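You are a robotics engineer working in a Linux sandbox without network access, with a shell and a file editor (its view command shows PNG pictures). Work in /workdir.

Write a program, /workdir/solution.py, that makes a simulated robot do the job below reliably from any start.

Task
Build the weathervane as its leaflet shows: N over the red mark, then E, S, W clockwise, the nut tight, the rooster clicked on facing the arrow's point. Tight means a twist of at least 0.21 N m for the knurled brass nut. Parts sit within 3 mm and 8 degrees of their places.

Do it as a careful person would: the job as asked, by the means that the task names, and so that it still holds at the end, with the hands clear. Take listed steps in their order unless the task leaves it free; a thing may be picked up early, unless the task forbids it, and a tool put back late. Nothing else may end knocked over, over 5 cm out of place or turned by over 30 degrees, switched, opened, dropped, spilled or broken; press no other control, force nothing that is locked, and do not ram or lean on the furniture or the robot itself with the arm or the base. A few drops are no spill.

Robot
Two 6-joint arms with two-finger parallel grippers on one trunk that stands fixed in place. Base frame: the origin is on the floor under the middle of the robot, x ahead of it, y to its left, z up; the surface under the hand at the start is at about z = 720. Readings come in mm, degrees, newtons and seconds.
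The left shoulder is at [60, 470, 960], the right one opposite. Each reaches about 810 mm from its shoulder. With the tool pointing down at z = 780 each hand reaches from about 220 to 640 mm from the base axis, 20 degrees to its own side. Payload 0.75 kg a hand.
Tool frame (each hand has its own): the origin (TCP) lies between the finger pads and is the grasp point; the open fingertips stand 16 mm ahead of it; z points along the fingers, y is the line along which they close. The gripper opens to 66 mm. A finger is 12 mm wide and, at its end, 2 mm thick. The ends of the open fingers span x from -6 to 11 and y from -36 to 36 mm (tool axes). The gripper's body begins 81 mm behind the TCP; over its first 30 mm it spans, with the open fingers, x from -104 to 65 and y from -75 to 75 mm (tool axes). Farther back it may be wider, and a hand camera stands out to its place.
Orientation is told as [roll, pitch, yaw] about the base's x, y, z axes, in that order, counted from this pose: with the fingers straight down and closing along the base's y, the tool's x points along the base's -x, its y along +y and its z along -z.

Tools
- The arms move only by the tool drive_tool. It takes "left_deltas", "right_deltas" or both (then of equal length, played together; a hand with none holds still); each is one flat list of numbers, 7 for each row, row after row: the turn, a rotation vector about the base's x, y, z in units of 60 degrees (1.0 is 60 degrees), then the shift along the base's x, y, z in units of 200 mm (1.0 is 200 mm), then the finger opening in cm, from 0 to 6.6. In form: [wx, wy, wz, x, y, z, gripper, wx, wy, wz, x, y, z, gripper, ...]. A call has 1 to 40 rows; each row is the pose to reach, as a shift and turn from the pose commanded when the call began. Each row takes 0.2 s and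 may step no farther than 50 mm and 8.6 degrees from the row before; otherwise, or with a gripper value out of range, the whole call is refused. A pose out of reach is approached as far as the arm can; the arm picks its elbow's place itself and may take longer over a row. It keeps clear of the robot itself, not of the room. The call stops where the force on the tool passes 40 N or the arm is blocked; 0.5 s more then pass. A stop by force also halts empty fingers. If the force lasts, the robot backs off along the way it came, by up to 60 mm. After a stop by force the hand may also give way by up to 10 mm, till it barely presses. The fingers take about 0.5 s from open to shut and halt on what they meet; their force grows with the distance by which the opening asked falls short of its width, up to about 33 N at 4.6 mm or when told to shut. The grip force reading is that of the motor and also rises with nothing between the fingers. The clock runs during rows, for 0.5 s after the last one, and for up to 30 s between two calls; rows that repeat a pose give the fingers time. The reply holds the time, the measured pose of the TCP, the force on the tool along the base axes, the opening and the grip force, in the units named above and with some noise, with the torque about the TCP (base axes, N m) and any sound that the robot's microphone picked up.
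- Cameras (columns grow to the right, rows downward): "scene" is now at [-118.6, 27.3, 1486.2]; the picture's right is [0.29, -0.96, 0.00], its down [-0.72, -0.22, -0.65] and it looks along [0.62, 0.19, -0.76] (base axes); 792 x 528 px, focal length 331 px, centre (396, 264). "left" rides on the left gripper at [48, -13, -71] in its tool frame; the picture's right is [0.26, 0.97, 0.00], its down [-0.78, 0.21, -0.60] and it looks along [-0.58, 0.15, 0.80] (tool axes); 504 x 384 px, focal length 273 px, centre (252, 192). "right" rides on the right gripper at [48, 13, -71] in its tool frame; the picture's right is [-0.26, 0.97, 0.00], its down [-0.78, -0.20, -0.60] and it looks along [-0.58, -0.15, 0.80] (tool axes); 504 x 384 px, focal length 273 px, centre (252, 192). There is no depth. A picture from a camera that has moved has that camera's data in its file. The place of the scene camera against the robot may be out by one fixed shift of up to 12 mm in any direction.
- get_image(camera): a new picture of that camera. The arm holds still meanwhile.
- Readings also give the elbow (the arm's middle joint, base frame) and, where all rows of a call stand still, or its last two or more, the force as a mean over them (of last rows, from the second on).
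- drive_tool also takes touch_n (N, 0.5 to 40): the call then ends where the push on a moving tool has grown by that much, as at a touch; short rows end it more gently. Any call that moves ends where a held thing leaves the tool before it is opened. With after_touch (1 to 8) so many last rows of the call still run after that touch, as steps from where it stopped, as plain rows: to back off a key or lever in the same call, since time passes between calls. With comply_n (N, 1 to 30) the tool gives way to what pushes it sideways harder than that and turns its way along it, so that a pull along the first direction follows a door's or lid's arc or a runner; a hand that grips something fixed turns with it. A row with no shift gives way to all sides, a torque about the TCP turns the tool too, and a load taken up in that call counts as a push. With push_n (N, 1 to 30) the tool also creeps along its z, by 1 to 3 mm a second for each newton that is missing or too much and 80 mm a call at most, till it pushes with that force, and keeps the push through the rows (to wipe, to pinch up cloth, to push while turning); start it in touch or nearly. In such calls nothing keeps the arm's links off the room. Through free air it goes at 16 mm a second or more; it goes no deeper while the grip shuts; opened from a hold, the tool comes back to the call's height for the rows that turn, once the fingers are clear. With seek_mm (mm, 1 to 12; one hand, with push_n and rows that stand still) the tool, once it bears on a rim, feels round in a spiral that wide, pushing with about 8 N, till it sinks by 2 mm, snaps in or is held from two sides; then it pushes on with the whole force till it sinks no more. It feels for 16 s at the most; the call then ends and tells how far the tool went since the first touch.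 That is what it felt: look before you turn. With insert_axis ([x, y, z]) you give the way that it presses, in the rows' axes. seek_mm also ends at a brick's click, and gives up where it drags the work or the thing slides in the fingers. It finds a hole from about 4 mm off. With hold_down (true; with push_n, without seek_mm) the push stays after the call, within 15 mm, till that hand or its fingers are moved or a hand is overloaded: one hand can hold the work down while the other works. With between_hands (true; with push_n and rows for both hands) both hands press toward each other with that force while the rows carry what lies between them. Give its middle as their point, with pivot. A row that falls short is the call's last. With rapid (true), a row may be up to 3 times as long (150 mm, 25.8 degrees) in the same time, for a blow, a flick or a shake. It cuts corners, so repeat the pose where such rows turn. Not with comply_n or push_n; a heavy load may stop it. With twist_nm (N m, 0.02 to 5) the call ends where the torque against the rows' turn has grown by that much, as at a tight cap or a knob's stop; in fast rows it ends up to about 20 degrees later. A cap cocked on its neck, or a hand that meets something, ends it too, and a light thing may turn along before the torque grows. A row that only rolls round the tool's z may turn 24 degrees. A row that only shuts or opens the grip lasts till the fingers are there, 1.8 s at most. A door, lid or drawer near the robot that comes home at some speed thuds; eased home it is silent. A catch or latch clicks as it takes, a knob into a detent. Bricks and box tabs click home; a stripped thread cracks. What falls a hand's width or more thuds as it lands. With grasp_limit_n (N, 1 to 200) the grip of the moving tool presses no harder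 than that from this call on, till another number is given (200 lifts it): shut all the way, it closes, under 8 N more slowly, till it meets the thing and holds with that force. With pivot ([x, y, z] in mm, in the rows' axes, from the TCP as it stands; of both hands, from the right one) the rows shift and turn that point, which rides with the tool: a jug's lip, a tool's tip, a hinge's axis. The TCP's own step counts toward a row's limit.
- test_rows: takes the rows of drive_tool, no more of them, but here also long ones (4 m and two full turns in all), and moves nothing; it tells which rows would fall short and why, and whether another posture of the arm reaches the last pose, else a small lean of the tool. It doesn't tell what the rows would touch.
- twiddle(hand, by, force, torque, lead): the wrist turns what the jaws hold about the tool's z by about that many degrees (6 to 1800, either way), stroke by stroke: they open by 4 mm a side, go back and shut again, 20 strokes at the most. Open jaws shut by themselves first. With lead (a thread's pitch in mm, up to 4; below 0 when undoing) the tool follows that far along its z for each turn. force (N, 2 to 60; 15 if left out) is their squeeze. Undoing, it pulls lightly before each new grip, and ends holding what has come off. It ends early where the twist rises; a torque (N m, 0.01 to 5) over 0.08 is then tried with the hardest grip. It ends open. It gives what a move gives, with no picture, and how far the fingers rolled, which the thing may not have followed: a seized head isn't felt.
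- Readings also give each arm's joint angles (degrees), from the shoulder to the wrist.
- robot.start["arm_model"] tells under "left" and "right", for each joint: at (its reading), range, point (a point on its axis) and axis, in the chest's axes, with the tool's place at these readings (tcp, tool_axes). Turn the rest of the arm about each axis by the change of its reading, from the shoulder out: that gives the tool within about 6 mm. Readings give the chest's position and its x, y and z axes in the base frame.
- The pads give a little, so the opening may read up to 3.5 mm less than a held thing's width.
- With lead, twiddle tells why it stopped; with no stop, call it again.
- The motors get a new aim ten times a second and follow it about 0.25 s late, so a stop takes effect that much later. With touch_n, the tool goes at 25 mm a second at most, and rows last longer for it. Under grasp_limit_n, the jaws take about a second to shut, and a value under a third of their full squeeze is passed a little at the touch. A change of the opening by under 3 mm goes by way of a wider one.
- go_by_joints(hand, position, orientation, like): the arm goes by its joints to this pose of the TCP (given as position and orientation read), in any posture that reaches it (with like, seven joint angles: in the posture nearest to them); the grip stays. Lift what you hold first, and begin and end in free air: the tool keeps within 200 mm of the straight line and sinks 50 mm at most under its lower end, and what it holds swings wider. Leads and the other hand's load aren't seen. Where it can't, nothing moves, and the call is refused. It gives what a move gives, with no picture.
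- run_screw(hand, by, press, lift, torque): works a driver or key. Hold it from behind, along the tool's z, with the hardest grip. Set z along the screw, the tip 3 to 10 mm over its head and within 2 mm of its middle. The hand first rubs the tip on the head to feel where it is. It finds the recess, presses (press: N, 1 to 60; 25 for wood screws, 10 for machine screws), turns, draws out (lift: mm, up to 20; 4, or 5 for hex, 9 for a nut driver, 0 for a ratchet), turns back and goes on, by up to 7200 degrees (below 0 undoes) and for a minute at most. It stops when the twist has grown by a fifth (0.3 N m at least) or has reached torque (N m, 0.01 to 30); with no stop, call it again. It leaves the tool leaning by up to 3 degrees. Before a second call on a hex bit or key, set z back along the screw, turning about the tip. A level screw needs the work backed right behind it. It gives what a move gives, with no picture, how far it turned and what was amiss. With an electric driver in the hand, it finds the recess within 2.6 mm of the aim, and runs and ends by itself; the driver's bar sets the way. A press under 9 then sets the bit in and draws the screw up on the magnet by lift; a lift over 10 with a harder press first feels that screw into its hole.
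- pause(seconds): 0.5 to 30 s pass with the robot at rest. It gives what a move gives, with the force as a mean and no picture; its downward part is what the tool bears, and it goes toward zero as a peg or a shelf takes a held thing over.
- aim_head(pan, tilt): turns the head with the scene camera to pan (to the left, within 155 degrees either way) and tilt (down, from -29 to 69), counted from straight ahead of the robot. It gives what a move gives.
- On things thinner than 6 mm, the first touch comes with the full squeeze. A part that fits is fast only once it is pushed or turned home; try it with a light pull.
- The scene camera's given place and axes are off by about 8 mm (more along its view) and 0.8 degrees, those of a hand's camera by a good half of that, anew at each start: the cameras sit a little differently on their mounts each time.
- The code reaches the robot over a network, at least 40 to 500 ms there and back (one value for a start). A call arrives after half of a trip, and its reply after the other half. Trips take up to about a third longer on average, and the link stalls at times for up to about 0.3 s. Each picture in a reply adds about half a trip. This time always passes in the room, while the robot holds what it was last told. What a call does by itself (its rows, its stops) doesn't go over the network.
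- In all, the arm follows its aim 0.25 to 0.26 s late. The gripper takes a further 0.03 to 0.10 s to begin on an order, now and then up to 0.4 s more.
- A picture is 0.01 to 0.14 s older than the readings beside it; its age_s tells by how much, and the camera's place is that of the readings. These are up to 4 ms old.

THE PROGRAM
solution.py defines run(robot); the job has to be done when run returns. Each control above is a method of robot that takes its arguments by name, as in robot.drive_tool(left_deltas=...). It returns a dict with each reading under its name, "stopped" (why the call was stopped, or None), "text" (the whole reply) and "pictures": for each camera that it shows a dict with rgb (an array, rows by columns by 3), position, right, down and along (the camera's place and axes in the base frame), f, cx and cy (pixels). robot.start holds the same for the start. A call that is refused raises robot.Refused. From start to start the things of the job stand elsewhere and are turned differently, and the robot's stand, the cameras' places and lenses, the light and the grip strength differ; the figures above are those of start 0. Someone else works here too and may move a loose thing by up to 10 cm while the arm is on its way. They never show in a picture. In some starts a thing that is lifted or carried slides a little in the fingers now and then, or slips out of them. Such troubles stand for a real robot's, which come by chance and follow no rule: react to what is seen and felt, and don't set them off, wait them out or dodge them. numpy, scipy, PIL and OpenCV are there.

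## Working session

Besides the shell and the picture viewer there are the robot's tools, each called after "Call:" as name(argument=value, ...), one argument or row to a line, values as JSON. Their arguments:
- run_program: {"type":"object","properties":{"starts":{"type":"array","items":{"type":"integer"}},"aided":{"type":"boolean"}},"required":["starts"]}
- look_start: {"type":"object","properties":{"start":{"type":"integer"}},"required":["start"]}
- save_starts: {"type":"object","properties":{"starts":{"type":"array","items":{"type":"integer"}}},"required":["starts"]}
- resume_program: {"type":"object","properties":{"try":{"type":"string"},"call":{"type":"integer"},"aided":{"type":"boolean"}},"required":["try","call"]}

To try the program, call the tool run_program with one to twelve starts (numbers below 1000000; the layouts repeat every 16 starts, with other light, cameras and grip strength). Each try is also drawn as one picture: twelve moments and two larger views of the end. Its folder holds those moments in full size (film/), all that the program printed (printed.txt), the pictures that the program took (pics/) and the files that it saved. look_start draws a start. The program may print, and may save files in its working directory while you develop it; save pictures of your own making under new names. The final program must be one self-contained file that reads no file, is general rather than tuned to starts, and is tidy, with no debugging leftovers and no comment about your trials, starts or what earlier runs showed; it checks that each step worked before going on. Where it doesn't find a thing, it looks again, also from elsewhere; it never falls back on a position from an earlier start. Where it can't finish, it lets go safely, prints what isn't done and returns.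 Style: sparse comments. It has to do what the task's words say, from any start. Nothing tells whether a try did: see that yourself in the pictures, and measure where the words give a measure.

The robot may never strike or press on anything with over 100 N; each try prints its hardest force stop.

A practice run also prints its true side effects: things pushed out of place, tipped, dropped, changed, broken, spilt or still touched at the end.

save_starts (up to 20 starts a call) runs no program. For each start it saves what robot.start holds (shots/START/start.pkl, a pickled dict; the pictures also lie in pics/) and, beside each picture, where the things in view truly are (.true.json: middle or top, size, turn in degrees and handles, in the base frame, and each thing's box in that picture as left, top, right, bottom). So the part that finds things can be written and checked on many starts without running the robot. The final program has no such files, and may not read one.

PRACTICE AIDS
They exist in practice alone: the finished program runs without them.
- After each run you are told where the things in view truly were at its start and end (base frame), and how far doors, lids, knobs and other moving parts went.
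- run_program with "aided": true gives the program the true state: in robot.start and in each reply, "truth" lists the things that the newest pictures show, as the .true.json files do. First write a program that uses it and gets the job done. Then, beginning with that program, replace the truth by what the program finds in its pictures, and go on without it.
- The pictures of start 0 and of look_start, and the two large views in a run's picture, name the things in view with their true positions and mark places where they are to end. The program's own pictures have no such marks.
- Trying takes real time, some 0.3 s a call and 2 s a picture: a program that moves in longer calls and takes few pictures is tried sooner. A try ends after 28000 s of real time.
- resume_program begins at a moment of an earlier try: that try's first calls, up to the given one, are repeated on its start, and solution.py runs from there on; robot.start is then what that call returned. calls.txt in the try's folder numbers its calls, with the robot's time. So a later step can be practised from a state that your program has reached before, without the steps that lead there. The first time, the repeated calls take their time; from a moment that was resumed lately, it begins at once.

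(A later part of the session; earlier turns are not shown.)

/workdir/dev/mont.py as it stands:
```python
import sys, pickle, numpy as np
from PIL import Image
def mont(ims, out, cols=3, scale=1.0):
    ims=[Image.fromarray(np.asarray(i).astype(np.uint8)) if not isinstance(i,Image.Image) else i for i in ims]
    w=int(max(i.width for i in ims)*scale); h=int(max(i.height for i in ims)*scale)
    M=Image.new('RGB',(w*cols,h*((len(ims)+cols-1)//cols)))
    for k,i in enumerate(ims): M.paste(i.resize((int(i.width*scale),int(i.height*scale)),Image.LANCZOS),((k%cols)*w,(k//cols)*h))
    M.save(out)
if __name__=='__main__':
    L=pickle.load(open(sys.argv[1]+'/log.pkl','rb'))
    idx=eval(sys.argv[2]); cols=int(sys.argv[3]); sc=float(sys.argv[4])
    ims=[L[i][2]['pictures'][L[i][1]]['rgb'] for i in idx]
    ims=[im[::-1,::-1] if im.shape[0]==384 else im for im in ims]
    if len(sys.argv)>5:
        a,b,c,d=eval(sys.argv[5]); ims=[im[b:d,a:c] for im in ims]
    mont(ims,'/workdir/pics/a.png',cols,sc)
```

```bash
cd /workdir/dev; cat xlib.py; cat p0_head.py; cat p1_geom.py
```

```text
import numpy as np, pickle, time
from scipy.spatial.transform import Rotation as Rot
R0 = np.diag([-1.0, 1.0, -1.0])
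def rpy(r, p, y):
    return Rot.from_euler('xyz', [r, p, y], degrees=True).as_matrix() @ R0
def to_rpy(R):
    return Rot.from_matrix(R @ R0).as_euler('xyz', degrees=True)
def rv(v):
    return Rot.from_rotvec(np.asarray(v, float), degrees=True).as_matrix()
def lg(R):
    return Rot.from_matrix(R).as_rotvec(degrees=True)
def rx(a): return rv([a,0,0])
def ry(a): return rv([0,a,0])
def rz(a): return rv([0,0,a])
CAMP = {'left': np.array([48., -13, -71]), 'right': np.array([48., 13, -71])}
CAMR = {'left': np.array([[.26, .97, 0], [-.78, .21, -.6], [-.58, .15, .8]]).T,
        'right': np.array([[-.26, .97, 0], [-.78, -.2, -.6], [-.58, -.15, .8]]).T}
SH = {'left': np.array([60., 470, 960]), 'right': np.array([60., -470, 960])}
SG = {'left': np.array([-1., 1, 1, -1, 1, -1]), 'right': np.ones(6)}
LO = np.array([-175., -104, 14, -175, -105, -175]); HI = np.array([175., 70, 178, 175, 126, 175])
TOOL = np.array([[0., 0, 1], [0, 1, 0], [-1, 0, 0]]); LT = 199.8
def fk(h, q):
    A = rz(q[0]) @ ry(q[1]); p = SH[h] + A @ [60, 0, 300]
    A = A @ ry(q[2] - 90); p = p + A @ [300, 0, 0]
    A = A @ rx(q[3]) @ ry(q[4]) @ rx(q[5])
    return p + A @ [LT, 0, 0], A @ TOOL
def ik(h, p, R, near=None):
    w = np.asarray(p) - R[:, 2] * LT - SH[h]
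    r = np.hypot(w[0], w[1]); d = np.hypot(r, w[2]); U = np.hypot(60, 300); a0 = np.degrees(np.arctan2(60, 300))
    c = (d * d - U * U - 9e4) / (600 * U)
    if abs(c) > 1: return None
    e = np.arccos(c)
    q0 = np.degrees(np.arctan2(w[1], w[0]))
    q1 = np.degrees(np.arctan2(r, w[2]) - np.arctan2(300 * np.sin(e), U + 300 * c)) - a0
    q2 = np.degrees(e) + a0
    M = (rz(q0) @ ry(q1 + q2 - 90)).T @ R @ TOOL.T
    a, b, g = Rot.from_matrix(M).as_euler('XYX', degrees=True)
    wrap = lambda v: (v + 180) % 360 - 180
    S = [np.array([q0, q1, q2, a, b, g]), np.array([q0, q1, q2, wrap(a + 180), -b, wrap(g + 180)])]
    S = [q for q in S if (q >= LO).all() and (q <= HI).all()]
    if not S: return None
    return min(S, key=lambda q: np.abs(q - near)[3:].sum() if near is not None else abs(q[3]))
def tool(az, tilt, roll=0):
    return rz(az) @ ry(-tilt) @ rz(roll) @ R0
class X:
    def __init__(s, robot):
        s.r = robot; s.last = robot.start; s.log = []; s.moves = []
        s.cmd = {h: (np.array(s.last[h + '_position']), rpy(0,0,0)) for h in ('left', 'right')}
        s.qc = {h: ik(h, *s.cmd[h]) for h in s.cmd}
        s.grip = {h: 6.6 for h in ('left', 'right')}
    def pose(s, h):
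        return np.array(s.last[h + '_position']), rpy(*s.last[h + '_orientation'])
    def q(s, h):
        return np.delete(s.last[h + '_joint angles'], 2) * SG[h]
    def send(s, h, path, g=None, quiet=True, **kw):
        if g is not None: s.grip[h] = g
        for k in range(0, len(path), 40):
            p0, Rc = s.cmd[h]; out = []
            for p, R in path[k:k+40]: out += list(lg(R @ Rc.T) / 60) + list((p - p0) / 200) + [s.grip[h]]
            rep = s.r.drive_tool(**{h + '_deltas': [float(v) for v in out]}, **kw)
            s.last = rep; s.cmd[h] = (p, R)
        q0 = s.qc[h]; s.qc[h] = ik(h, p, R, s.q(h))
        s.moves.append((h, q0, s.qc[h], {k: v for k, v in rep.items() if k not in ('pictures', 'truth')}))
        if not quiet or rep['stopped']:
            pm, Rm = s.pose(h)
            print('t %.1f' % rep['t'], h, 'cmd', np.round(p, 1), 'err', np.round(pm - p, 1), 'aerr', np.round(lg(Rm @ R.T), 1),
                  'F', rep[h + '_force'], 'open', rep[h + '_opening'], 'J', rep[h + '_joint angles'], rep['stopped'] or '')
        return rep
    def movej(s, h, q, g=None, hold=0, step=30, **kw):
        q0 = s.qc[h]; P = [fk(h, q0 + (q - q0) * t) for t in np.linspace(0, 1, 11)]
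        n = max(max(np.linalg.norm(a[0] - b[0]) / step, np.linalg.norm(lg(a[1] @ b[1].T)) / 7) for a, b in zip(P, P[1:])) * 10
        n = int(max(1, np.ceil(n), np.abs(q - q0).max() / 10))
        return s.send(h, [fk(h, q0 + (q - q0) * min(1, i / n)) for i in range(1, n + 1 + hold)], g, **kw)
    def move(s, h, p=None, R=None, g=None, step=30, hold=0, **kw):
        p0, Rc = s.cmd[h]
        p = p0 if p is None else np.asarray(p, float); R = Rc if R is None else R
        assert ik(h, p, R) is not None
        w = lg(R @ Rc.T); n = int(max(1, np.ceil(np.linalg.norm(p - p0) / step), np.ceil(np.linalg.norm(w) / 7)))
        return s.send(h, [(p0 + (p - p0) * min(1, i / n), rv(w * min(1, i / n)) @ Rc) for i in range(1, n + 1 + hold)], g, **kw)
    def shot(s, cam, tag=''):
        rep = s.r.get_image(camera=cam); s.last = rep
        s.log.append((tag, cam, rep)); return rep
    def lookq(s, h, target, R, dist):
        return ik(h, np.asarray(target, float) - R @ CAMR[h][:, 2] * dist - R @ CAMP[h], R, s.qc[h])
    def save(s):
        pickle.dump(s.log, open('log.pkl', 'wb')); pickle.dump(s.moves, open('moves.pkl', 'wb'))
import cv2
import numpy as np
from scipy.spatial.transform import Rotation

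DEG = np.pi / 180
UP = np.array([0.0, 0.0, 1.0])


def unit(v):
    v = np.asarray(v, float)
    return v / (np.linalg.norm(v, axis=-1, keepdims=True) + 1e-12)


def wrap(angle, period=360.0):
    return (angle + period / 2) % period - period / 2


def rot(v):
    return cv2.Rodrigues(np.asarray(v, float))[0]


def rotvec(R):
    return Rotation.from_matrix(R[:3, :3]).as_rotvec()


def frame(p=(0, 0, 0), R=None):
    T = np.eye(4)
    T[:3, 3] = p
    if R is not None:
        T[:3, :3] = R
    return T


def shift(x, y, z):
    return frame((x, y, z))


def rx(a):
    return frame(R=rot((a * DEG, 0, 0)))


def ry(a):
    return frame(R=rot((0, a * DEG, 0)))


def rz(a):
    return frame(R=rot((0, 0, a * DEG)))


def inv(T):
    return frame(-T[:3, :3].T @ T[:3, 3], T[:3, :3].T)


def apply(T, points):
    return np.asarray(points, float) @ T[:3, :3].T + T[:3, 3]


def twist(d):
    return frame(d[:3], rot(d[3:]))


def untwist(T):
    return np.r_[T[:3, 3], rotvec(T)]


def adjoint(T):
    """Carries a small motion (shift, turn) from the frame T into its parent."""
    R, A = T[:3, :3], np.zeros((6, 6))
    A[:3, :3] = A[3:, 3:] = R
    A[:3, 3:] = np.cross(T[:3, 3], R.T).T
    return A


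def heading(T):
    return np.degrees(np.arctan2(T[1, 0] - T[0, 1], T[0, 0] + T[1, 1]))


def lean(T):
    return np.degrees(np.arccos(np.clip(T[2, 2], -1, 1)))


def spread(xy, z, tilt, yaw):
    return np.diag(np.array([xy, xy, z, tilt * DEG, tilt * DEG, yaw * DEG]) ** 2)


# ---------------------------------------------------------------- shapes

def ring(radius, z, n=24):
    a = (np.arange(n) + 0.5) * 2 * np.pi / n
    return np.c_[radius * np.cos(a), radius * np.sin(a), np.full(n, float(z))]


def rect(wx, wy, z, x=0.0, y=0.0):
    return np.array([[x + i * wx / 2, y + j * wy / 2, z] for i, j in ((1, 1), (-1, 1), (-1, -1), (1, -1))])


def box(wx, wy, z0, z1, x=0.0, y=0.0):
    return np.array([rect(wx, wy, z0, x, y), rect(wx, wy, z1, x, y)])


def lathe(*profile, n=24):
    return np.array([ring(r, z, n) for r, z in profile])


def plate(outline, thickness):
    return np.array([[(x, y, z) for x, z in outline] for y in (-thickness / 2, thickness / 2)], float)


def stroke(a, b, width, thickness):
    a, b = np.array(a, float), np.array(b, float)
    side = unit(b - a)[::-1] * (-width / 2, width / 2)
    return plate([a - side, b - side, b + side, a + side], thickness)


def oval(x, z, wx, wz, n=20):
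    return ring(0.5, 0, n)[:, :2] * (wx, wz) + (x, z)


def facets(rings):
    """Face planes and edges of the convex solid that is spanned by a stack of rings."""
    k, n = rings.shape[:2]
    after = np.roll(rings, -1, 1)
    side = np.cross(after[1:] - rings[:-1], rings[1:] - after[:-1]).reshape(-1, 3)
    caps = np.cross(rings[[0, -1]], after[[0, -1]]).sum(1)
    normals = unit(np.r_[caps[:1], side, caps[1:]])
    middles = np.r_[[rings[0].mean(0)], (rings[:-1] + after[1:]).reshape(-1, 3) / 2, [rings[-1].mean(0)]]
    normals *= np.sign(((middles - rings.mean((0, 1))) * normals).sum(1))[:, None]
    face = np.r_[np.zeros(n, int), 1 + np.arange(len(side)), np.full(n, len(side) + 1)].reshape(k + 1, n)
    starts = np.r_[rings.reshape(-1, 3), rings[:-1].reshape(-1, 3)]
    ends = np.r_[after.reshape(-1, 3), rings[1:].reshape(-1, 3)]
    one = np.r_[face[:-1].ravel(), face[1:-1].ravel()]
    two = np.r_[face[1:].ravel(), np.roll(face[1:-1], 1, 1).ravel()]
    return np.c_[normals, (normals * middles).sum(1)], np.stack([starts, ends, normals[one], normals[two]], 1)


class Shape:
    """Convex solids plus outlines drawn on them, with points sampled along all edges."""

    def __init__(self, solids, marks=(), step=1.5):
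        self.solids = [np.asarray(s, float) for s in solids]
        parts = [facets(s) for s in self.solids]
        self.planes = [p for p, _ in parts]
        self.middles = np.array([s.mean((0, 1)) for s in self.solids])
        self.radii = np.array([np.linalg.norm(s - m, axis=2).max() for s, m in zip(self.solids, self.middles)])
        self.corners = np.concatenate([s.reshape(-1, 3) for s in self.solids])
        groups = [e for _, e in parts]
        for line, normal in marks:
            normals = np.tile(normal, (len(line), 1))
            groups.append(np.stack([line, np.roll(line, -1, 0), normals, normals], 1))
        self.edges = np.concatenate(groups)
        a, b, n1, n2 = self.edges.transpose(1, 0, 2)
        length = np.linalg.norm(b - a, axis=1)
        count = np.maximum(1, np.round(length / step)).astype(int)
        edge = np.repeat(np.arange(len(a)), count)
        part = np.concatenate([(np.arange(c) + 0.5) / c for c in count])
        points, n1, n2 = a[edge] + part[:, None] * (b - a)[edge], n1[edge], n2[edge]
        bend = (n1 * n2).sum(1)[:, None]
        drawn = np.repeat(np.arange(len(groups)), [len(g) for g in groups])[edge] >= len(parts)
        under1 = self.contains(points + 0.3 * unit(n1 * bend - n2) + 0.1 * n1)
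        under2 = self.contains(points + 0.3 * unit(n2 * bend - n1) + 0.1 * n2)
        meets = self.contains(points + 0.15 * (n1 + n2))
        keep = (drawn | ~(under1 | under2) | (meets & ~(under1 & under2))) & (length[edge] > 0.2)
        self.edge, self.part = edge[keep], part[keep]
        self.points, self.n1, self.n2 = points[keep], n1[keep], n2[keep]
        self.along = ((b - a) / count[:, None])[self.edge]
        self.sharp = (drawn | (bend[:, 0] < 0.8))[keep]

    def contains(self, points, margin=0.0):
        inside = np.zeros(len(points), bool)
        for planes, middle, radius in zip(self.planes, self.middles, self.radii):
            near = np.flatnonzero(((points - middle) ** 2).sum(1) < (radius + margin) ** 2)
            inside[near] |= (points[near] @ planes[:, :3].T - planes[:, 3] < margin).all(1)
        return inside

    def hides(self, eye, points, margin):
        """Which of the points lie behind a solid (grown by margin) as seen from the eye."""
        ray = points - eye
        far = np.linalg.norm(ray, axis=1)
        ray = ray / far[:, None]
        offset = self.middles - eye
        ahead = ray @ offset.T
        near = (offset ** 2).sum(1) - ahead ** 2 < (self.radii + max(margin, 0)) ** 2
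        hidden = np.zeros(len(points), bool)
        for k in np.flatnonzero(near.any(0)):
            i = np.flatnonzero(near[:, k] & ~hidden)
            planes = self.planes[k]
            rate = ray[i] @ planes[:, :3].T
            t = (planes[:, 3] + margin - planes[:, :3] @ eye) / np.where(np.abs(rate) < 1e-9, 1e-9, rate)
            enter = np.where(rate <= -1e-9, t, 0).max(1, initial=0)
            leave = np.where(rate > -1e-9, t, np.inf).min(1)
            hidden[i] = enter < np.minimum(leave, far[i] - max(margin, 0))
        return hidden

    def outline(self, eye):
        """Indices of the edge points that show from the eye, and which of them are contour."""
        view = eye - self.points
        front1, front2 = (view * self.n1).sum(1) > 0, (view * self.n2).sum(1) > 0
        i = np.flatnonzero((front1 != front2) | (front1 & self.sharp))
        i = i[~self.hides(eye, self.points[i], -0.12)]
        return i, (front1 != front2)[i]
```

```bash
cd /workdir/dev; cat p3_vision.py; cat dl.py; cat dims.py
```

```text
# ---------------------------------------------------------------- edge fitting

BINS = 8


class View:
    """One picture with the gradient maps that the fitting needs."""

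    def __init__(self, picture):
        self.rgb = np.ascontiguousarray(picture["rgb"])
        self.f = float(picture["f"])
        self.centre = np.array([picture["cx"], picture["cy"]]) - 0.5
        self.size = np.array(self.rgb.shape[1::-1])
        u, _, vt = np.linalg.svd(np.c_[picture["right"], picture["down"], picture["along"]])
        self.told = frame(picture["position"], u @ vt)
        self.smooth = cv2.GaussianBlur(self.rgb.astype(np.float32), (0, 0), 0.7)
        gain = 140 / (cv2.GaussianBlur(self.smooth.mean(2), (0, 0), 2.5)[..., None] + 40)
        self.gx = cv2.Scharr(self.smooth, -1, 1, 0) * gain / 32
        self.gy = cv2.Scharr(self.smooth, -1, 0, 1) * gain / 32
        self.maps = {}

    def project(self, points):
        return points[..., :2] / np.maximum(points[..., 2:], 1.0) * self.f + self.centre

    def rays(self, pixels):
        flat = (np.asarray(pixels, float) - self.centre) / self.f
        return np.concatenate([flat, np.ones_like(flat[..., :1])], -1)

    def holds(self, pixels, border=3):
        return ((pixels > border) & (pixels < self.size - 1 - border)).all(-1)

    def sample(self, image, pixels):
        pixels = pixels.astype(np.float32)
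        return cv2.remap(image, pixels[..., 0], pixels[..., 1], cv2.INTER_LINEAR, borderMode=cv2.BORDER_REPLICATE)

    def response(self, reach):
        """For each edge direction, how clearly such an edge runs within reach of each pixel."""
        if reach not in self.maps:
            xx, yy, xy = ((a * b).sum(2) for a, b in ((self.gx, self.gx), (self.gy, self.gy), (self.gx, self.gy)))
            total = xx + yy + 60
            disc = cv2.getStructuringElement(cv2.MORPH_ELLIPSE, (2 * reach - 1, 2 * reach - 1))
            maps = []
            for a in np.arange(BINS) * 2 * np.pi / BINS:
                agree = np.maximum(0, ((xx - yy) * float(np.cos(a)) + xy * float(2 * np.sin(a))) / total) ** 2
                maps.append(cv2.GaussianBlur(cv2.dilate(agree, disc), (0, 0), 0.5 * reach + 0.2))
            maps = np.array(maps)
            self.maps[reach] = maps - 0.5 * np.roll(maps, BINS // 2, 0)
        return self.maps[reach]

    def crossings(self, pixels, normals, reach, keep=3):
        """The clearest edges along each normal: their offsets and their weights."""
        steps = np.arange(-reach - 1, reach + 1.1, 0.5)
        tangents = normals[:, ::-1] * (-1, 1)
        line = pixels[:, None] + steps[:, None] * normals[:, None]
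        gx, gy = (sum(self.sample(g, line + k * tangents[:, None]) for k in (-1.2, 0, 1.2)) / 3
                  for g in (self.gx, self.gy))
        nx, ny = normals.T[:, :, None, None]
        power = ((gx * nx + gy * ny) ** 2).sum(2) - 2 * ((gy * nx - gx * ny) ** 2).sum(2)
        s = np.sqrt(np.maximum(power, 0)).astype(np.float32)
        rival = cv2.dilate(s, np.ones((1, 13), np.uint8))[:, 1:-1]
        before, here, after = s[:, :-2], s[:, 1:-1], s[:, 2:]
        weight = (here > before) * (here >= after) * here ** 2 / (here ** 2 + 20) * np.sqrt(here / (rival + 1e-6))
        offset = steps[1:-1] + 0.25 * (before - after) / np.minimum(before - 2 * here + after, -1e-6)
        best = np.argsort(-weight, 1)[:, :keep]
        weight = np.take_along_axis(weight, best, 1)
        return np.where(weight > 0, np.take_along_axis(offset, best, 1), 0), weight


class Trace:
    """The edge points of a shape that show in a view; pose and covers are in the camera's frame."""

    def __init__(self, view, shape, pose, covers=(), most=400):
        self.view = view
        i, contour = shape.outline(inv(pose)[:3, 3])
        points = apply(pose, shape.points[i])
        length = np.linalg.norm(view.project(apply(pose, shape.points[i] + shape.along[i])) - view.project(points), axis=1)
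        weight = np.minimum(length, 12) * np.where(contour, 1.0, 0.6)
        shows = (points[:, 2] > 25) & view.holds(view.project(points))
        for other, where, margin in covers:
            if shows.any():
                back = inv(where)
                shows[shows] = ~other.hides(back[:3, 3], apply(back, points[shows]), margin)
        self.length = weight[shows].sum()
        self.share = self.length / (weight.sum() + 1e-9)
        i, weight = i[shows], weight[shows]
        if len(i) > most:
            picks = np.searchsorted(np.cumsum(weight), (np.arange(most) + 0.5) * self.length / most)
            picks, weight = np.unique(picks, return_counts=True)
            i = i[picks]
        self.index, self.points, self.along = i, shape.points[i], shape.along[i]
        self.weight = weight / (weight.sum() + 1e-9)

    def at(self, pose):
        """Pixels, edge normals, and the pixels' rates under a small motion in the shape's frame."""
        points = apply(pose, self.points)
        pixels = self.view.project(points)
        normals = unit(self.view.project(apply(pose, self.points + 0.1 * self.along)) - pixels)[:, ::-1] * (1, -1)
        depth = np.maximum(points[:, 2], 1.0)[:, None, None]
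        rate = (pose[:2, :3] - points[:, :2, None] / depth * pose[2, :3]) * self.view.f / depth
        return pixels, normals, np.concatenate([rate, np.cross(self.points[:, None], rate)], 2)

    def agreement(self, pixels, normals, reach, every=1):
        maps = self.view.response(reach)
        bins = np.round(np.arctan2(normals[::every, 1], normals[::every, 0]) / np.pi * BINS).astype(int) % BINS
        at = np.clip(np.round(pixels).astype(int), 0, self.view.size - 1)
        return maps[bins, at[..., 1], at[..., 0]] @ self.weight[::every] / self.weight[::every].sum()


class Fit:
    """A measured pose, the information in it, and the share of the edges that were found."""

    def __init__(self, pose, information, score, merit, trace):
        self.pose, self.information, self.score, self.merit, self.trace = pose, information, score, merit, trace


def polish(trace, prior, root, z, reaches):
    """Pulls the edge points onto the picture's edges; the pose is prior @ twist(root @ z)."""
    trust = trace.weight * np.clip(trace.length / 12, 3, 60) / 0.5 ** 2
    for reach, widths in reaches:
        pixels, normals, rate = trace.at(prior @ twist(root @ z))
        J = np.einsum("ni,nij->nj", normals, rate)
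        A = J @ root
        offsets, weights = trace.view.crossings(pixels, normals, reach)
        step = np.zeros(6)
        for width in widths:
            like = weights * np.exp(-0.5 * ((offsets - (A @ step)[:, None]) / width) ** 2)
            belief = like / (like.sum(1, keepdims=True) + 0.15) * trust[:, None] / max(1, width) ** 2
            step = np.linalg.solve(A.T * belief.sum(1) @ A + np.eye(6), A.T @ (belief * offsets).sum(1) - z)
        z = z + step
    score = (weights * np.exp(-0.5 * (offsets - (A @ step)[:, None]) ** 2)).max(1) @ trace.weight
    merit = score * np.clip(trace.length / 5, 10, 80) - 0.5 * z @ z
    return z, Fit(prior @ twist(root @ z), J.T * belief.sum(1) @ J, score, merit, trace)


def measure(view, shape, prior, covariance, covers=()):
    """The pose near the prior at which the shape's edges fit the view best, or None if it doesn't show."""
    trace = Trace(view, shape, prior, covers, 240)
    if trace.length < 25:
        return None
    values, vectors = np.linalg.eigh(covariance)
    root = vectors * np.sqrt(np.maximum(values, 1e-12))
    pixels, normals, rate = trace.at(prior)
    flow = rate @ root
    doubt = np.sqrt((flow ** 2).sum((1, 2)) @ trace.weight)
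    starts = np.zeros((1, 6))
    if doubt > 1.5:
        rng = np.random.default_rng(0)
        cloud = rng.normal(size=(int(np.clip(25 * doubt ** 2, 400, 4000)), 6)) * 1.3
        metric = np.einsum("n,nij,nik->jk", trace.weight, flow, flow)
        for reach in (4, 4, 2, 2, 1) if doubt > 5 else (2, 2, 1):
            moved = pixels[::2] + np.tensordot(cloud, flow[::2], (1, 2))
            value = 60 * trace.agreement(moved, normals, reach, 2) - 0.5 * (cloud ** 2).sum(1)
            leaders = []
            for _ in range(16):
                leaders.append(cloud[value.argmax()])
                apart = cloud - leaders[-1]
                value[((apart @ metric) * apart).sum(1) < (reach + 0.5) ** 2] = -1e9
            jitter = np.linalg.cholesky(np.linalg.inv(metric / (0.55 * reach) ** 2 + 4 * np.eye(6)))
            cloud = np.r_[leaders, np.repeat(leaders, 40, 0) + rng.normal(size=(640, 6)) @ jitter.T]
        starts = np.r_[starts, leaders[:4]]
    z, _ = max((polish(trace, prior, root, z, [(4, (2, 1.4, 1)), (2, (1, 0.8))]) for z in starts),
               key=lambda found: found[1].merit)
    trace = Trace(view, shape, prior @ twist(root @ z), covers)
    if trace.length < 25:
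        return None
    return polish(trace, prior, root, z, [(3, (1.2, 1, 0.8)), (2, (0.8, 0.7, 0.7))])[1]
import glob,os,pickle,sys
_D=os.path.dirname(os.path.abspath(__file__))
for _f in sorted(glob.glob(_D+'/p[0-9]*_*.py')): exec(compile(open(_f).read(),_f,'exec'))
from mont import mont
np.set_printoptions(precision=2,suppress=True,linewidth=170)
def draw(view,items,scale=3,crop=None,flip=True,gamma=1.0):
    im=cv2.resize((255*(view.rgb/255.)**gamma).astype(np.uint8),None,fx=scale,fy=scale,interpolation=cv2.INTER_CUBIC)
    for it in items:
        shape,pose=it[:2]; cov=it[2] if len(it)>2 else (); col=it[3] if len(it)>3 else (0,255,0)
        t=Trace(view,shape,pose,cov,5000)
        if not len(t.points): continue
        for p in (view.project(apply(pose,t.points))+.5)*scale-.5: cv2.circle(im,(int(p[0]*16),int(p[1]*16)),10,col,-1,cv2.LINE_AA,4)
    if flip: im=im[::-1,::-1]
    if crop: im=im[crop[1]*scale:crop[3]*scale,crop[0]*scale:crop[2]*scale]
    return np.ascontiguousarray(im)
def rectify(view,pose,o,ex,ey,xr,yr,s=6,gamma=0.8,gridstep=10):
    xs=np.arange(xr[0],xr[1],1/s); ys=np.arange(yr[1],yr[0],-1/s)
    P=np.array(o,float)+xs[None,:,None]*np.array(ex,float)+ys[:,None,None]*np.array(ey,float)
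    px=view.project(apply(pose,P)).astype(np.float32)
    im=cv2.remap((255*(view.rgb/255.)**gamma).astype(np.uint8),px[...,0],px[...,1],cv2.INTER_CUBIC); ov=im.copy()
    for x in range(int(np.ceil(xr[0]/gridstep))*gridstep,int(xr[1]),gridstep):
        c=int(round((x-xr[0])*s)); cv2.line(ov,(c,0),(c,9999),(0,255,255)); cv2.putText(im,str(x),(c+2,12),0,.42,(255,255,255)); cv2.putText(ov,str(x),(c+2,12),0,.42,(255,255,255))
    for y in range(int(np.ceil(yr[0]/gridstep))*gridstep,int(yr[1]),gridstep):
        c=int(round((yr[1]-y)*s)); cv2.line(ov,(0,c),(9999,c),(0,255,255)); cv2.putText(im,str(y),(2,c-2),0,.42,(255,255,255)); cv2.putText(ov,str(y),(2,c-2),0,.42,(255,255,255))
    return cv2.addWeighted(im,.65,ov,.35,0)
NAMES={'weathervane base':'base','louvred cupola':'cupola','copper roof':'roof','large copper ball':'large','compass cross':'cross','small copper ball':'small','north letter':'N','east letter':'E','south letter':'S','west letter':'W','vane arrow':'arrow','knurled brass nut':'nut','painted rooster':'rooster','grey parts board':'board'}
def truth_poses(things):
    return {NAMES[t['name']]:shift(*t['centre'][:2],t['foot_top_z'][0])@rz(t['yaw']) for t in things if t['name'] in NAMES and t['tilt']<2}
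def start_truth(s):
    import json
    return truth_poses(json.load(open(f'/workdir/shots/{s%16}/pics/000_scene.true.json'))['things'])
from ba import *
D=dict(bw=115,bh=18,bc=1.0,rs=8,rz=167,tr=3,tz=182,pr=2.5,pz=202,mw=19,m0=-30,m1=-50,bt=9,
 ch=9,rh=2,rc=22,rk=22,oh=9, lr=18,lh=7,sr=13.5,sh=7,nr=14,nh=3.3,
 xh=22,xo=9,xa=6,x0=5,x1=11,ew=13,el=22,sw=6,sl=15,sc=66,ez0=0,ez1=16,hw=28,hd=13,hx0=130,hx1=200,hy0=-97,hy1=-35,
 ar=9,ah=24,apr=2.5,apz=32,aw=4,az0=14,az1=19,ax0=-70,ax1=70,hx=66,hb=10,hw2=4,tx0=-94,tx1=-88,tx2=-70,tx3=-62,th=10,tw=3)
def ball(r,h,hole):
    a=np.linspace(-1,1,7)*np.arcsin(h/2/r)
    return ([lathe(*zip(r*np.cos(a),h/2+r*np.sin(a)))],[(ring(hole,h),UP)])
def build(D,eo=False):
    g=type('G',(),D); o={}
    o['base']=([[rect(g.bw,g.bw,0),rect(g.bw,g.bw,g.bh-g.bc),rect(g.bw-2*g.bc,g.bw-2*g.bc,g.bh)],box(g.rs,g.rs,g.bh,g.rz),lathe((g.tr,g.rz),(g.tr,g.tz),n=12),lathe((g.pr,g.tz),(g.pr,g.pz),(.8,205),n=12)],
       [(np.array([(-g.mw,g.m0,g.bh),(g.mw,g.m0,g.bh),(0,g.m1,g.bh)]),UP)],2.5)
    o['board']=([box(540,280,0,g.bt)]+[box(g.hw,g.hd,g.bt,21,x,y) for x in (g.hx0,g.hx1) for y in (g.hy0,g.hy1)],[],4)
    o['cupola']=([box(56,56,0,52)],[(rect(g.ch,g.ch,52),UP)])
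    o['roof']=([[rect(72,72,0),rect(72,72,g.rh),rect(g.rc,g.rc,g.rk)],box(g.rc,g.rc,g.rk,34)],[(rect(g.oh,g.oh,34),UP)])
    o['large']=ball(g.lr,28,g.lh); o['small']=ball(g.sr,20,g.sh)
    o['nut']=([lathe((g.nr,0),(g.nr,14),n=12)],[(ring(g.nh,14,12),UP)])
    S=[box(g.xh,g.xh,0,16)];M=[(rect(g.xo,g.xo,16),UP)]
    for k in range(4):
        a,b=g.xh/2,77-g.el
        S+=[apply(rz(90*k),box(b-a,g.xa,g.x0,g.x1,(a+b)/2)),apply(rz(90*k),box(g.el,g.ew,g.ez0,g.ez1,77-g.el/2))]; M+=[(apply(rz(90*k),rect(g.sl,g.sw,g.ez1,g.sc)),UP)]
    o['cross']=(S,M)
    z=(g.az0+g.az1)/2
    o['arrow']=([lathe((g.ar,0),(g.ar,g.ah)),lathe((g.apr,g.ah),(g.apr,g.apz),(1,34),n=12),box(g.ax1-g.ax0,g.aw,g.az0,g.az1,(g.ax0+g.ax1)/2),
        plate([(g.hx,z-g.hb),(94,z),(g.hx,z+g.hb)],g.hw2),plate([(g.tx0,z+g.th),(g.tx1,z),(g.tx3,z),(g.tx2,z+g.th)],g.tw),plate([(g.tx0,z-g.th),(g.tx1,z),(g.tx3,z),(g.tx2,z-g.th)],g.tw)],[])
    return mk(o,eo)
FINGER={s:Shape([[[(a,s*y,z),(b,s*y,z),(b,s*t,z),(a,s*t,z)] for a,b,y,t,z in R] for R in ([(6.5,-3.5,.2,1.7,16),(18.6,-21,5.4,25.6,-38)],[(18.6,-21,5.4,25.6,-38),(27,-29,6.5,32,-52),(27,-29,8,36,-85)])],[],4) for s in (-1,1)}
def fingers(mount,opening=66,margin=1.0): return [(FINGER[s],inv(mount)@shift(0,s*opening/2,0),margin) for s in (-1,1)]
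```

```bash
cd /workdir/dev; cat ba.py; cat a4.py; cat a3.py; cat mont.py plot.py; cat e1.py
```

```text
from dl import *
def bundle(cams, camprior, bodies, bodyprior, obs, build, D, free, iters=6, widths=(2,1.5,1,1,.8,.8), covers=None, dsig=2.0, quiet=False):
    """cams: key->pose, bodies: key->(shapename,pose); obs: list (view,camkey,bodykey,extra pose or None)."""
    ck=list(cams); bk=list(bodies); n=6*len(ck)+6*len(bk)+len(free); D0=dict(D)
    ci={k:6*i for i,k in enumerate(ck)}; bi={k:6*(len(ck)+i) for i,k in enumerate(bk)}; o=n-len(free)
    for it in range(iters):
        S=build(D); dE={k:{} for k in S}
        for j,f in enumerate(free):
            S2=build({**D,f:D[f]+0.01},True)
            for k in S2:
                d=(S2[k][:,:2]-S[k].edges[:,:2])/0.01
                if np.abs(d).max()>0: dE[k][j]=d
        H=np.zeros((n,n)); g=np.zeros(n); sc={}
        for ob in obs:
            view,c,b,X=ob[:4]; name,T=bodies[b]; T=T if X is None else T@X
            pose=inv(cams[c])@T
            t=Trace(view,S[name],pose,covers(ob,S) if covers else (),600)
            if t.length<30: continue
            px,nr,rate=t.at(pose); J=np.einsum('ni,nij->nj',nr,rate)
            w_=widths[min(it,len(widths)-1)]
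            off,w=view.crossings(px,nr,int(np.ceil(2*w_)))
            like=w*np.exp(-.5*(off/w_)**2); bel=like/(like.sum(1,keepdims=True)+.15)*(t.weight*t.length/12/.25)[:,None]
            sc.setdefault(name,[]).append(like.max(1)@t.weight)
            e=S[name].edge[t.index]; pt=S[name].part[t.index][:,None]
            cols=list(range(ci[c],ci[c]+6))+list(range(bi[b],bi[b]+6))+[o+j for j in dE[name]]
            A=np.column_stack([-J@adjoint(inv(pose)),J if X is None else J@adjoint(inv(X))]+[(J[:,:3]*(d[e,0]*(1-pt)+d[e,1]*pt)).sum(1) for d in dE[name].values()])
            H[np.ix_(cols,cols)]+=A.T*bel.sum(1)@A; g[cols]+=A.T@(bel*off).sum(1)
        for keys,idx,cur,pri in ((ck,ci,cams,camprior),(bk,bi,{k:v[1] for k,v in bodies.items()},bodyprior)):
            for k in keys:
                T0,C=pri[k]; W=np.linalg.inv(C); s=slice(idx[k],idx[k]+6); H[s,s]+=W; g[s]-=W@untwist(inv(T0)@cur[k])
        for j,f in enumerate(free): H[o+j,o+j]+=1/dsig**2; g[o+j]-=(D[f]-D0[f])/dsig**2
        C=np.linalg.inv(H); x=C@g*1.3
        for k in ck: cams[k]=cams[k]@twist(x[ci[k]:ci[k]+6])
        for k in bk: bodies[k]=(bodies[k][0],bodies[k][1]@twist(x[bi[k]:bi[k]+6]))
        for j,f in enumerate(free): D[f]+=x[o+j]
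    if not quiet:
        print({k:round(float(np.mean(v)),2) for k,v in sc.items()})
        print(', '.join('%s=%.2f(%.2f)'%(f,D[f],C[o+j,o+j]**.5) for j,f in enumerate(free)))
def mk(defs,edges_only):
    if not edges_only: return {k:Shape(*v) for k,v in defs.items()}
    out={}
    for k,v in defs.items():
        G=[facets(np.asarray(s,float))[1] for s in v[0]]
        for line,nr in (v[1] if len(v)>1 else ()):
            N=np.tile(nr,(len(line),1)); G.append(np.stack([line,np.roll(line,-1,0),N,N],1))
        out[k]=np.concatenate(G)
    return out
MOUNT0={}
for h,s in (('left',-1),('right',1)):
    u,_,vt=np.linalg.svd(np.array([[-s*0.256,-0.776,-0.5766],[0.9667,-s*0.2053,-s*0.1528],[0,-0.5964,0.8027]])); MOUNT0[h]=frame((48.05,s*12.65,-70.8),u@vt)
from dims import *
import time
mounts=pickle.load(open('mounts.pkl','rb'))
D.update(mw=21,m0=-27,m1=-52)
S=build(D); cams={};cp={};bodies={};bp={};obs=[];views={}
for st,run in ((0,'005_start0'),(7,'005_start7'),(8,'005_start8'),(1,'008_start1')):
    L=pickle.load(open(f'../runs/{run}/log.pkl','rb')); T=start_truth(st)
    T={k:v for k,v in T.items() if k in S}
    allS=Shape(sum([[apply(T[k],s) for s in S[k].solids] for k in T],[]),[],3)
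    for k in T: bodies[st,k]=(k,T[k]); bp[st,k]=(T[k],spread(.4 if k!='arrow' else 2,.3,.1,.4))
    for h in ('left','right'):
        idx=[i for i in range(len(L)) if L[i][1]==h and L[i][0] not in ('grip','finger')]; cov=fingers(mounts[st,h])
        for i in idx: views[st,i]=View(L[i][2]['pictures'][h])
        def fit(i,c,C):
            v=views[st,i]; P=v.told@twist(c); A=adjoint(P); f=measure(v,allS,inv(P),A@C@A.T,cov); v.maps={}; v.smooth=None; return f,untwist(inv(v.told)@inv(f.pose))
        R=[fit(i,np.zeros(6),spread(8,8,3,3)) for i in idx[::2]]; R.sort(key=lambda r:-r[0].score); c=np.median([r[1] for r in R[:5]],0)
        sc=[]
        for i in idx:
            f,e=fit(i,c,spread(4,4,1,1)); sc.append(f.score); cams[st,i]=inv(f.pose); cp[st,i]=(views[st,i].told@twist(c),spread(5,5,1.5,1.5))
            if f.score>.35:
                for k in T: obs.append((views[st,i],(st,i),(st,k),None,h))
        print(st,h,c*[1,1,1,57,57,57],np.round(np.sort(sc)[:4],2),np.median(sc))
def covers(ob,S):
    st=ob[1][0]; return fingers(mounts[st,ob[4]])+[(S[b[1]],inv(cams[ob[1]])@bodies[b][1],0) for b in bodies if b[0]==st and b!=ob[2] and b[1] in('base','cupola','roof')]
bundle(cams,cp,bodies,bp,obs,build,D,list(D),iters=9,widths=(3,2,2,1.5,1.2,1,.8),covers=covers)
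pickle.dump((cams,bodies,D),open('ba1.pkl','wb'))
S=build(D)
mont([draw(views[1,i],[(S[b[1]],inv(cams[1,i])@bodies[b][1]) for b in bodies if b[0]==1],3,crop=(130,60,390,320)) for i in (7,8,13,14,18,20,21,10)],'../pics/a.png',4,0.64)
from ba import *
D=dict(xn=4.3,xf=-4.3,t0=1.2,kn=17.5,kf=-17.5,kt=21,ax=0,az=-1.5,wn=9,wf=-9,yo=0,yk=3)
def build(D,eo=False):
    out={}
    for s in (-1,1):
        Y=lambda z:s*(D['yo']+(D['yk']-D['yo'])*(16-z)/54)
        R=lambda a,b,t,z:[(a,Y(z),z),(b,Y(z),z),(b,s*t,z),(a,s*t,z)]
        win=np.array([(D['ax'],Y(D['az']),D['az']),(D['wn'],Y(-38),-38),(D['wf'],Y(-38),-38)])
        out[s]=([[R(D['xn'],D['xf'],D['t0'],16),R(D['kn'],D['kf'],D['kt'],-38)]],[(win,(0,-s,0))],1.0)
    return mk(out,eo)
cams={};cp={};obs=[]
for st in range(16):
    S=pickle.load(open(f'../shots/{st}/start.pkl','rb'))
    for h in ('left','right'):
        v=View(S['pictures'][h]); cams[st,h]=MOUNT0[h]; cp[st,h]=(MOUNT0[h],spread(3,3,.4,.4))
        for s in (-1,1): obs.append((v,(st,h),s,shift(0,s*33,0)))
L=pickle.load(open('../runs/008_start1/log.pkl','rb'))
for i,o in zip(range(27,32),(66,56,36,20,6)):
    v=View(L[i][2]['pictures']['left'])
    for s in (-1,1): obs.append((v,(1,'left'),s,shift(0,s*o/2,0)))
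S=build(D)
both=Shape([S[s].solids[0]+[0,s*33,0] for s in (-1,1)],[],1.0)
for v,c,s,X in obs[:64:2]:
    A=adjoint(MOUNT0[c[1]]); f=measure(v,both,inv(MOUNT0[c[1]]),A@spread(3,3,.4,.4)@A.T); cams[c]=inv(f.pose)
bodies={s:(s,np.eye(4)) for s in (-1,1)}; bp={s:(np.eye(4),spread(.001,.001,.001,.001)) for s in (-1,1)}
k=(1,'left'); c1={k:frame((-2,-1.8,1.3))@MOUNT0['left']}
bundle(c1,cp,bodies,bp,obs[64:],build,D,list(D),iters=25,widths=(6,6,6,5,5,5,4,4,3,3,2,2,1.5,1.5,1,1,.8)); print(untwist(c1[k]@inv(MOUNT0['left']))*[1,1,1,57,57,57])
S=build(D); both=Shape([S[s].solids[0]+[0,s*33,0] for s in (-1,1)],[],1.0)
for v,c,s,X in obs[:64:2]:
    A=adjoint(MOUNT0[c[1]]); f=measure(v,both,inv(MOUNT0[c[1]]),A@spread(3,3,.4,.4)@A.T); cams[c]=inv(f.pose)
cams[k]=c1[k]
bundle(cams,cp,bodies,bp,obs+obs[64:]*2,build,D,list(D),iters=10,widths=(2,2,1.5,1.5,1,1,.8))
for h in ('left','right'):
    X=np.array([np.r_[cams[st,h][:3,3]-MOUNT0[h][:3,3],rotvec(cams[st,h]@inv(MOUNT0[h]))/DEG] for st in range(16)]); print(X.mean(0),X.std(0),np.abs(X).max(0))
S=build(D)
mont([draw(obs[i][0],[(S[o[2]],inv(cams[o[1]])@o[3]) for o in obs[i:i+2]],2,flip=False,gamma=.5,crop=(0,80,504,384)) for i in (8,26,68,72)],'../pics/a.png',2,0.8)
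for k in range(6):
    m=np.mean([rotvec(cams[c]@inv(MOUNT0[c[1]]))[1] for c in cams]); mx=np.mean([cams[c][0,3]-48.05 for c in cams])
    G=shift(-mx,0,0)@frame(R=rot((0,-m,0)))
    for c in cams: cams[c]=G@cams[c]
    for f,z in (('xn',16),('xf',16),('kn',-38),('kf',-38),('wn',-38),('wf',-38),('ax',-2)): D[f]=apply(G,(D[f],0,z))[0]
    bundle(cams,cp,bodies,bp,obs+obs[64:]*2,build,D,list(D),iters=2,widths=(.8,),quiet=k<5)
X=np.array([np.r_[cams[c][:3,3]-MOUNT0[c[1]][:3,3],rotvec(cams[c]@inv(MOUNT0[c[1]]))/DEG] for c in cams]); print(X.mean(0),X.std(0))
pickle.dump(cams,open('mounts.pkl','wb'))
import sys, pickle, numpy as np
from PIL import Image
def mont(ims, out, cols=3, scale=1.0):
    ims=[Image.fromarray(np.asarray(i).astype(np.uint8)) if not isinstance(i,Image.Image) else i for i in ims]
    w=int(max(i.width for i in ims)*scale); h=int(max(i.height for i in ims)*scale)
    M=Image.new('RGB',(w*cols,h*((len(ims)+cols-1)//cols)))
    for k,i in enumerate(ims): M.paste(i.resize((int(i.width*scale),int(i.height*scale)),Image.LANCZOS),((k%cols)*w,(k//cols)*h))
    M.save(out)
if __name__=='__main__':
    L=pickle.load(open(sys.argv[1]+'/log.pkl','rb'))
    idx=eval(sys.argv[2]); cols=int(sys.argv[3]); sc=float(sys.argv[4])
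    ims=[L[i][2]['pictures'][L[i][1]]['rgb'] for i in idx]
    ims=[im[::-1,::-1] if im.shape[0]==384 else im for im in ims]
    if len(sys.argv)>5:
        a,b,c,d=eval(sys.argv[5]); ims=[im[b:d,a:c] for im in ims]
    mont(ims,'/workdir/pics/a.png',cols,sc)
import cv2, numpy as np
COL=[(200,0,0),(0,130,0),(0,0,220),(200,0,200),(0,160,160),(0,0,0)]
def panel(series,title='',w=400,h=280,line=False):
    im=np.full((h,w,3),255,np.uint8)
    X=np.concatenate([np.asarray(s[0],float) for s in series]);Y=np.concatenate([np.asarray(s[1],float) for s in series])
    x0,x1,y0,y1=X.min(),X.max()+1e-9,Y.min(),Y.max()+1e-9
    f=lambda x,y:(int(45+(x-x0)/(x1-x0)*(w-55)),int(h-20-(y-y0)/(y1-y0)*(h-40)))
    for t in np.linspace(0,1,5):
        y=y0+t*(y1-y0); cv2.line(im,f(x0,y),f(x1,y),(225,225,225)); cv2.putText(im,'%.3g'%y,(0,f(x0,y)[1]+4),0,.38,(0,0,0))
        x=x0+t*(x1-x0); cv2.line(im,f(x,y0),f(x,y1),(225,225,225)); cv2.putText(im,'%.3g'%x,(f(x,y0)[0]-18,h-5),0,.38,(0,0,0))
    for k,(xs,ys) in enumerate(series):
        P=[f(x,y) for x,y in zip(xs,ys)]
        for p in P: cv2.circle(im,p,2,COL[k%6],-1)
        if line: cv2.polylines(im,[np.array(P)],False,COL[k%6])
    cv2.putText(im,title,(50,13),0,.45,(0,0,0)); return im
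def grid(ps,cols,out='/workdir/pics/a.png'):
    while len(ps)%cols: ps.append(ps[0]*0+255)
    cv2.imwrite(out,np.vstack([np.hstack(ps[i:i+cols]) for i in range(0,len(ps),cols)]))
def run(robot):
    x = X(robot)
    home = {h: np.array([sg*25., -15, 95, 0, 90, sg*25]) for h, sg in (('left', -1), ('right', 1))}
    def view(h, t, R, d, tag):
        q = x.lookq(h, t, R, d)
        if q is None: print('no', tag); return
        p, _ = fk(h, q); print(len(x.log), tag, np.round(p), np.round(q))
        pc, Rc = x.cmd[h]
        up = lambda p, R: ik(h, [p[0] - 40*R[0,2], p[1] - 40*R[1,2], max(p[2], 880)], R, x.qc[h])
        if pc[2] < 880 and up(pc, Rc) is not None: x.movej(h, up(pc, Rc))
        if p[2] < 880 and up(p, R) is not None: x.movej(h, up(p, R))
        x.movej(h, q, hold=2); x.shot(h, tag)
    x.movej('left', home['left'])
    h = 'right'
    view(h, (321,-120,765), rpy(0,-15,15), 125, 'N')
    view(h, (321,-190,765), rpy(0,-15,15), 125, 'S')
    view(h, (383,-120,775), rpy(0,-5,15), 125, 'W')
    view(h, (383,-190,775), rpy(0,-5,15), 125, 'E')
    view(h, (350,-155,760), rpy(0,0,100), 160, 'side')
    view(h, (458,-149,790), rpy(0,-25,15), 150, 'rooster')
    view(h, (458,-149,790), rpy(0,0,100), 170, 'rooster')
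    view(h, (500,-149,770), rpy(0,0,170), 170, 'arrow')
    view(h, (523,-149,750), rpy(0,0,130), 140, 'arrow')
    view(h, (523,-149,750), rpy(0,10,70), 170, 'arrow')
    view(h, (410,-249,740), rpy(0,0,30), 120, 'nut')
    view(h, (283,-11,750), rpy(0,0,40), 120, 'ball')
    view(h, (369,-72,745), rpy(0,0,100), 120, 'ball')
    view(h, (488,11,900), tool(48,40), 130, 'rod')
    view(h, (488,11,760), tool(48,10,-20), 200, 'base')
    x.movej(h, x.qc[h] + [0,-25,0,0,0,0]); x.movej(h, home[h])
    h = 'left'
    view(h, (488,11,900), tool(-48,45), 125, 'rod')
    view(h, (488,11,915), tool(-48,20), 125, 'rod')
    view(h, (544,114,775), tool(-40,10), 135, 'cupola')
    view(h, (502,231,750), tool(-30,15), 125, 'roof')
    view(h, (502,231,750), tool(-30,-10), 130, 'roof')
    view(h, (367,180,745), tool(-45,0), 125, 'cross')
    view(h, (367,180,745), tool(-45,0,30), 170, 'cross')
    view(h, (367,245,745), tool(-45,-15,-30), 120, 'cross')
    x.movej(h, x.qc[h] + [0,-25,0,0,0,0]); x.movej(h, home[h])
    x.movej('left', ik('left', [380, 60, 1020], tool(-50, 0, -50+50)), hold=2)
    view('right', (360,60,1090), tool(45, 50), 300, 'grip')
    x.movej('left', ik('left', [380, 60, 1020], tool(-50, 0, 60)), hold=2); x.shot('right', 'grip')
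    x.movej('left', ik('left', [380, 60, 1020], tool(-50, 0, 100)), g=2.0, hold=4); x.shot('right', 'grip')
    x.movej('left', ik('left', [330, 20, 1100], tool(-70, 70, 0)), g=6.6, hold=2); x.shot('right', 'grip')
    x.movej('left', home['left']); x.movej('right', home['right'])
    x.movej('left', ik('left', [450, 400, 1150], tool(-10, 55)))
    for g in (6.6, 5.6, 3.6, 2.0, 0.5, 0):
        x.movej('left', x.qc['left'], g=g, hold=5); print(x.last['left_opening'], x.last['left_grip_force']); x.shot('left', 'finger')
    x.save()
```

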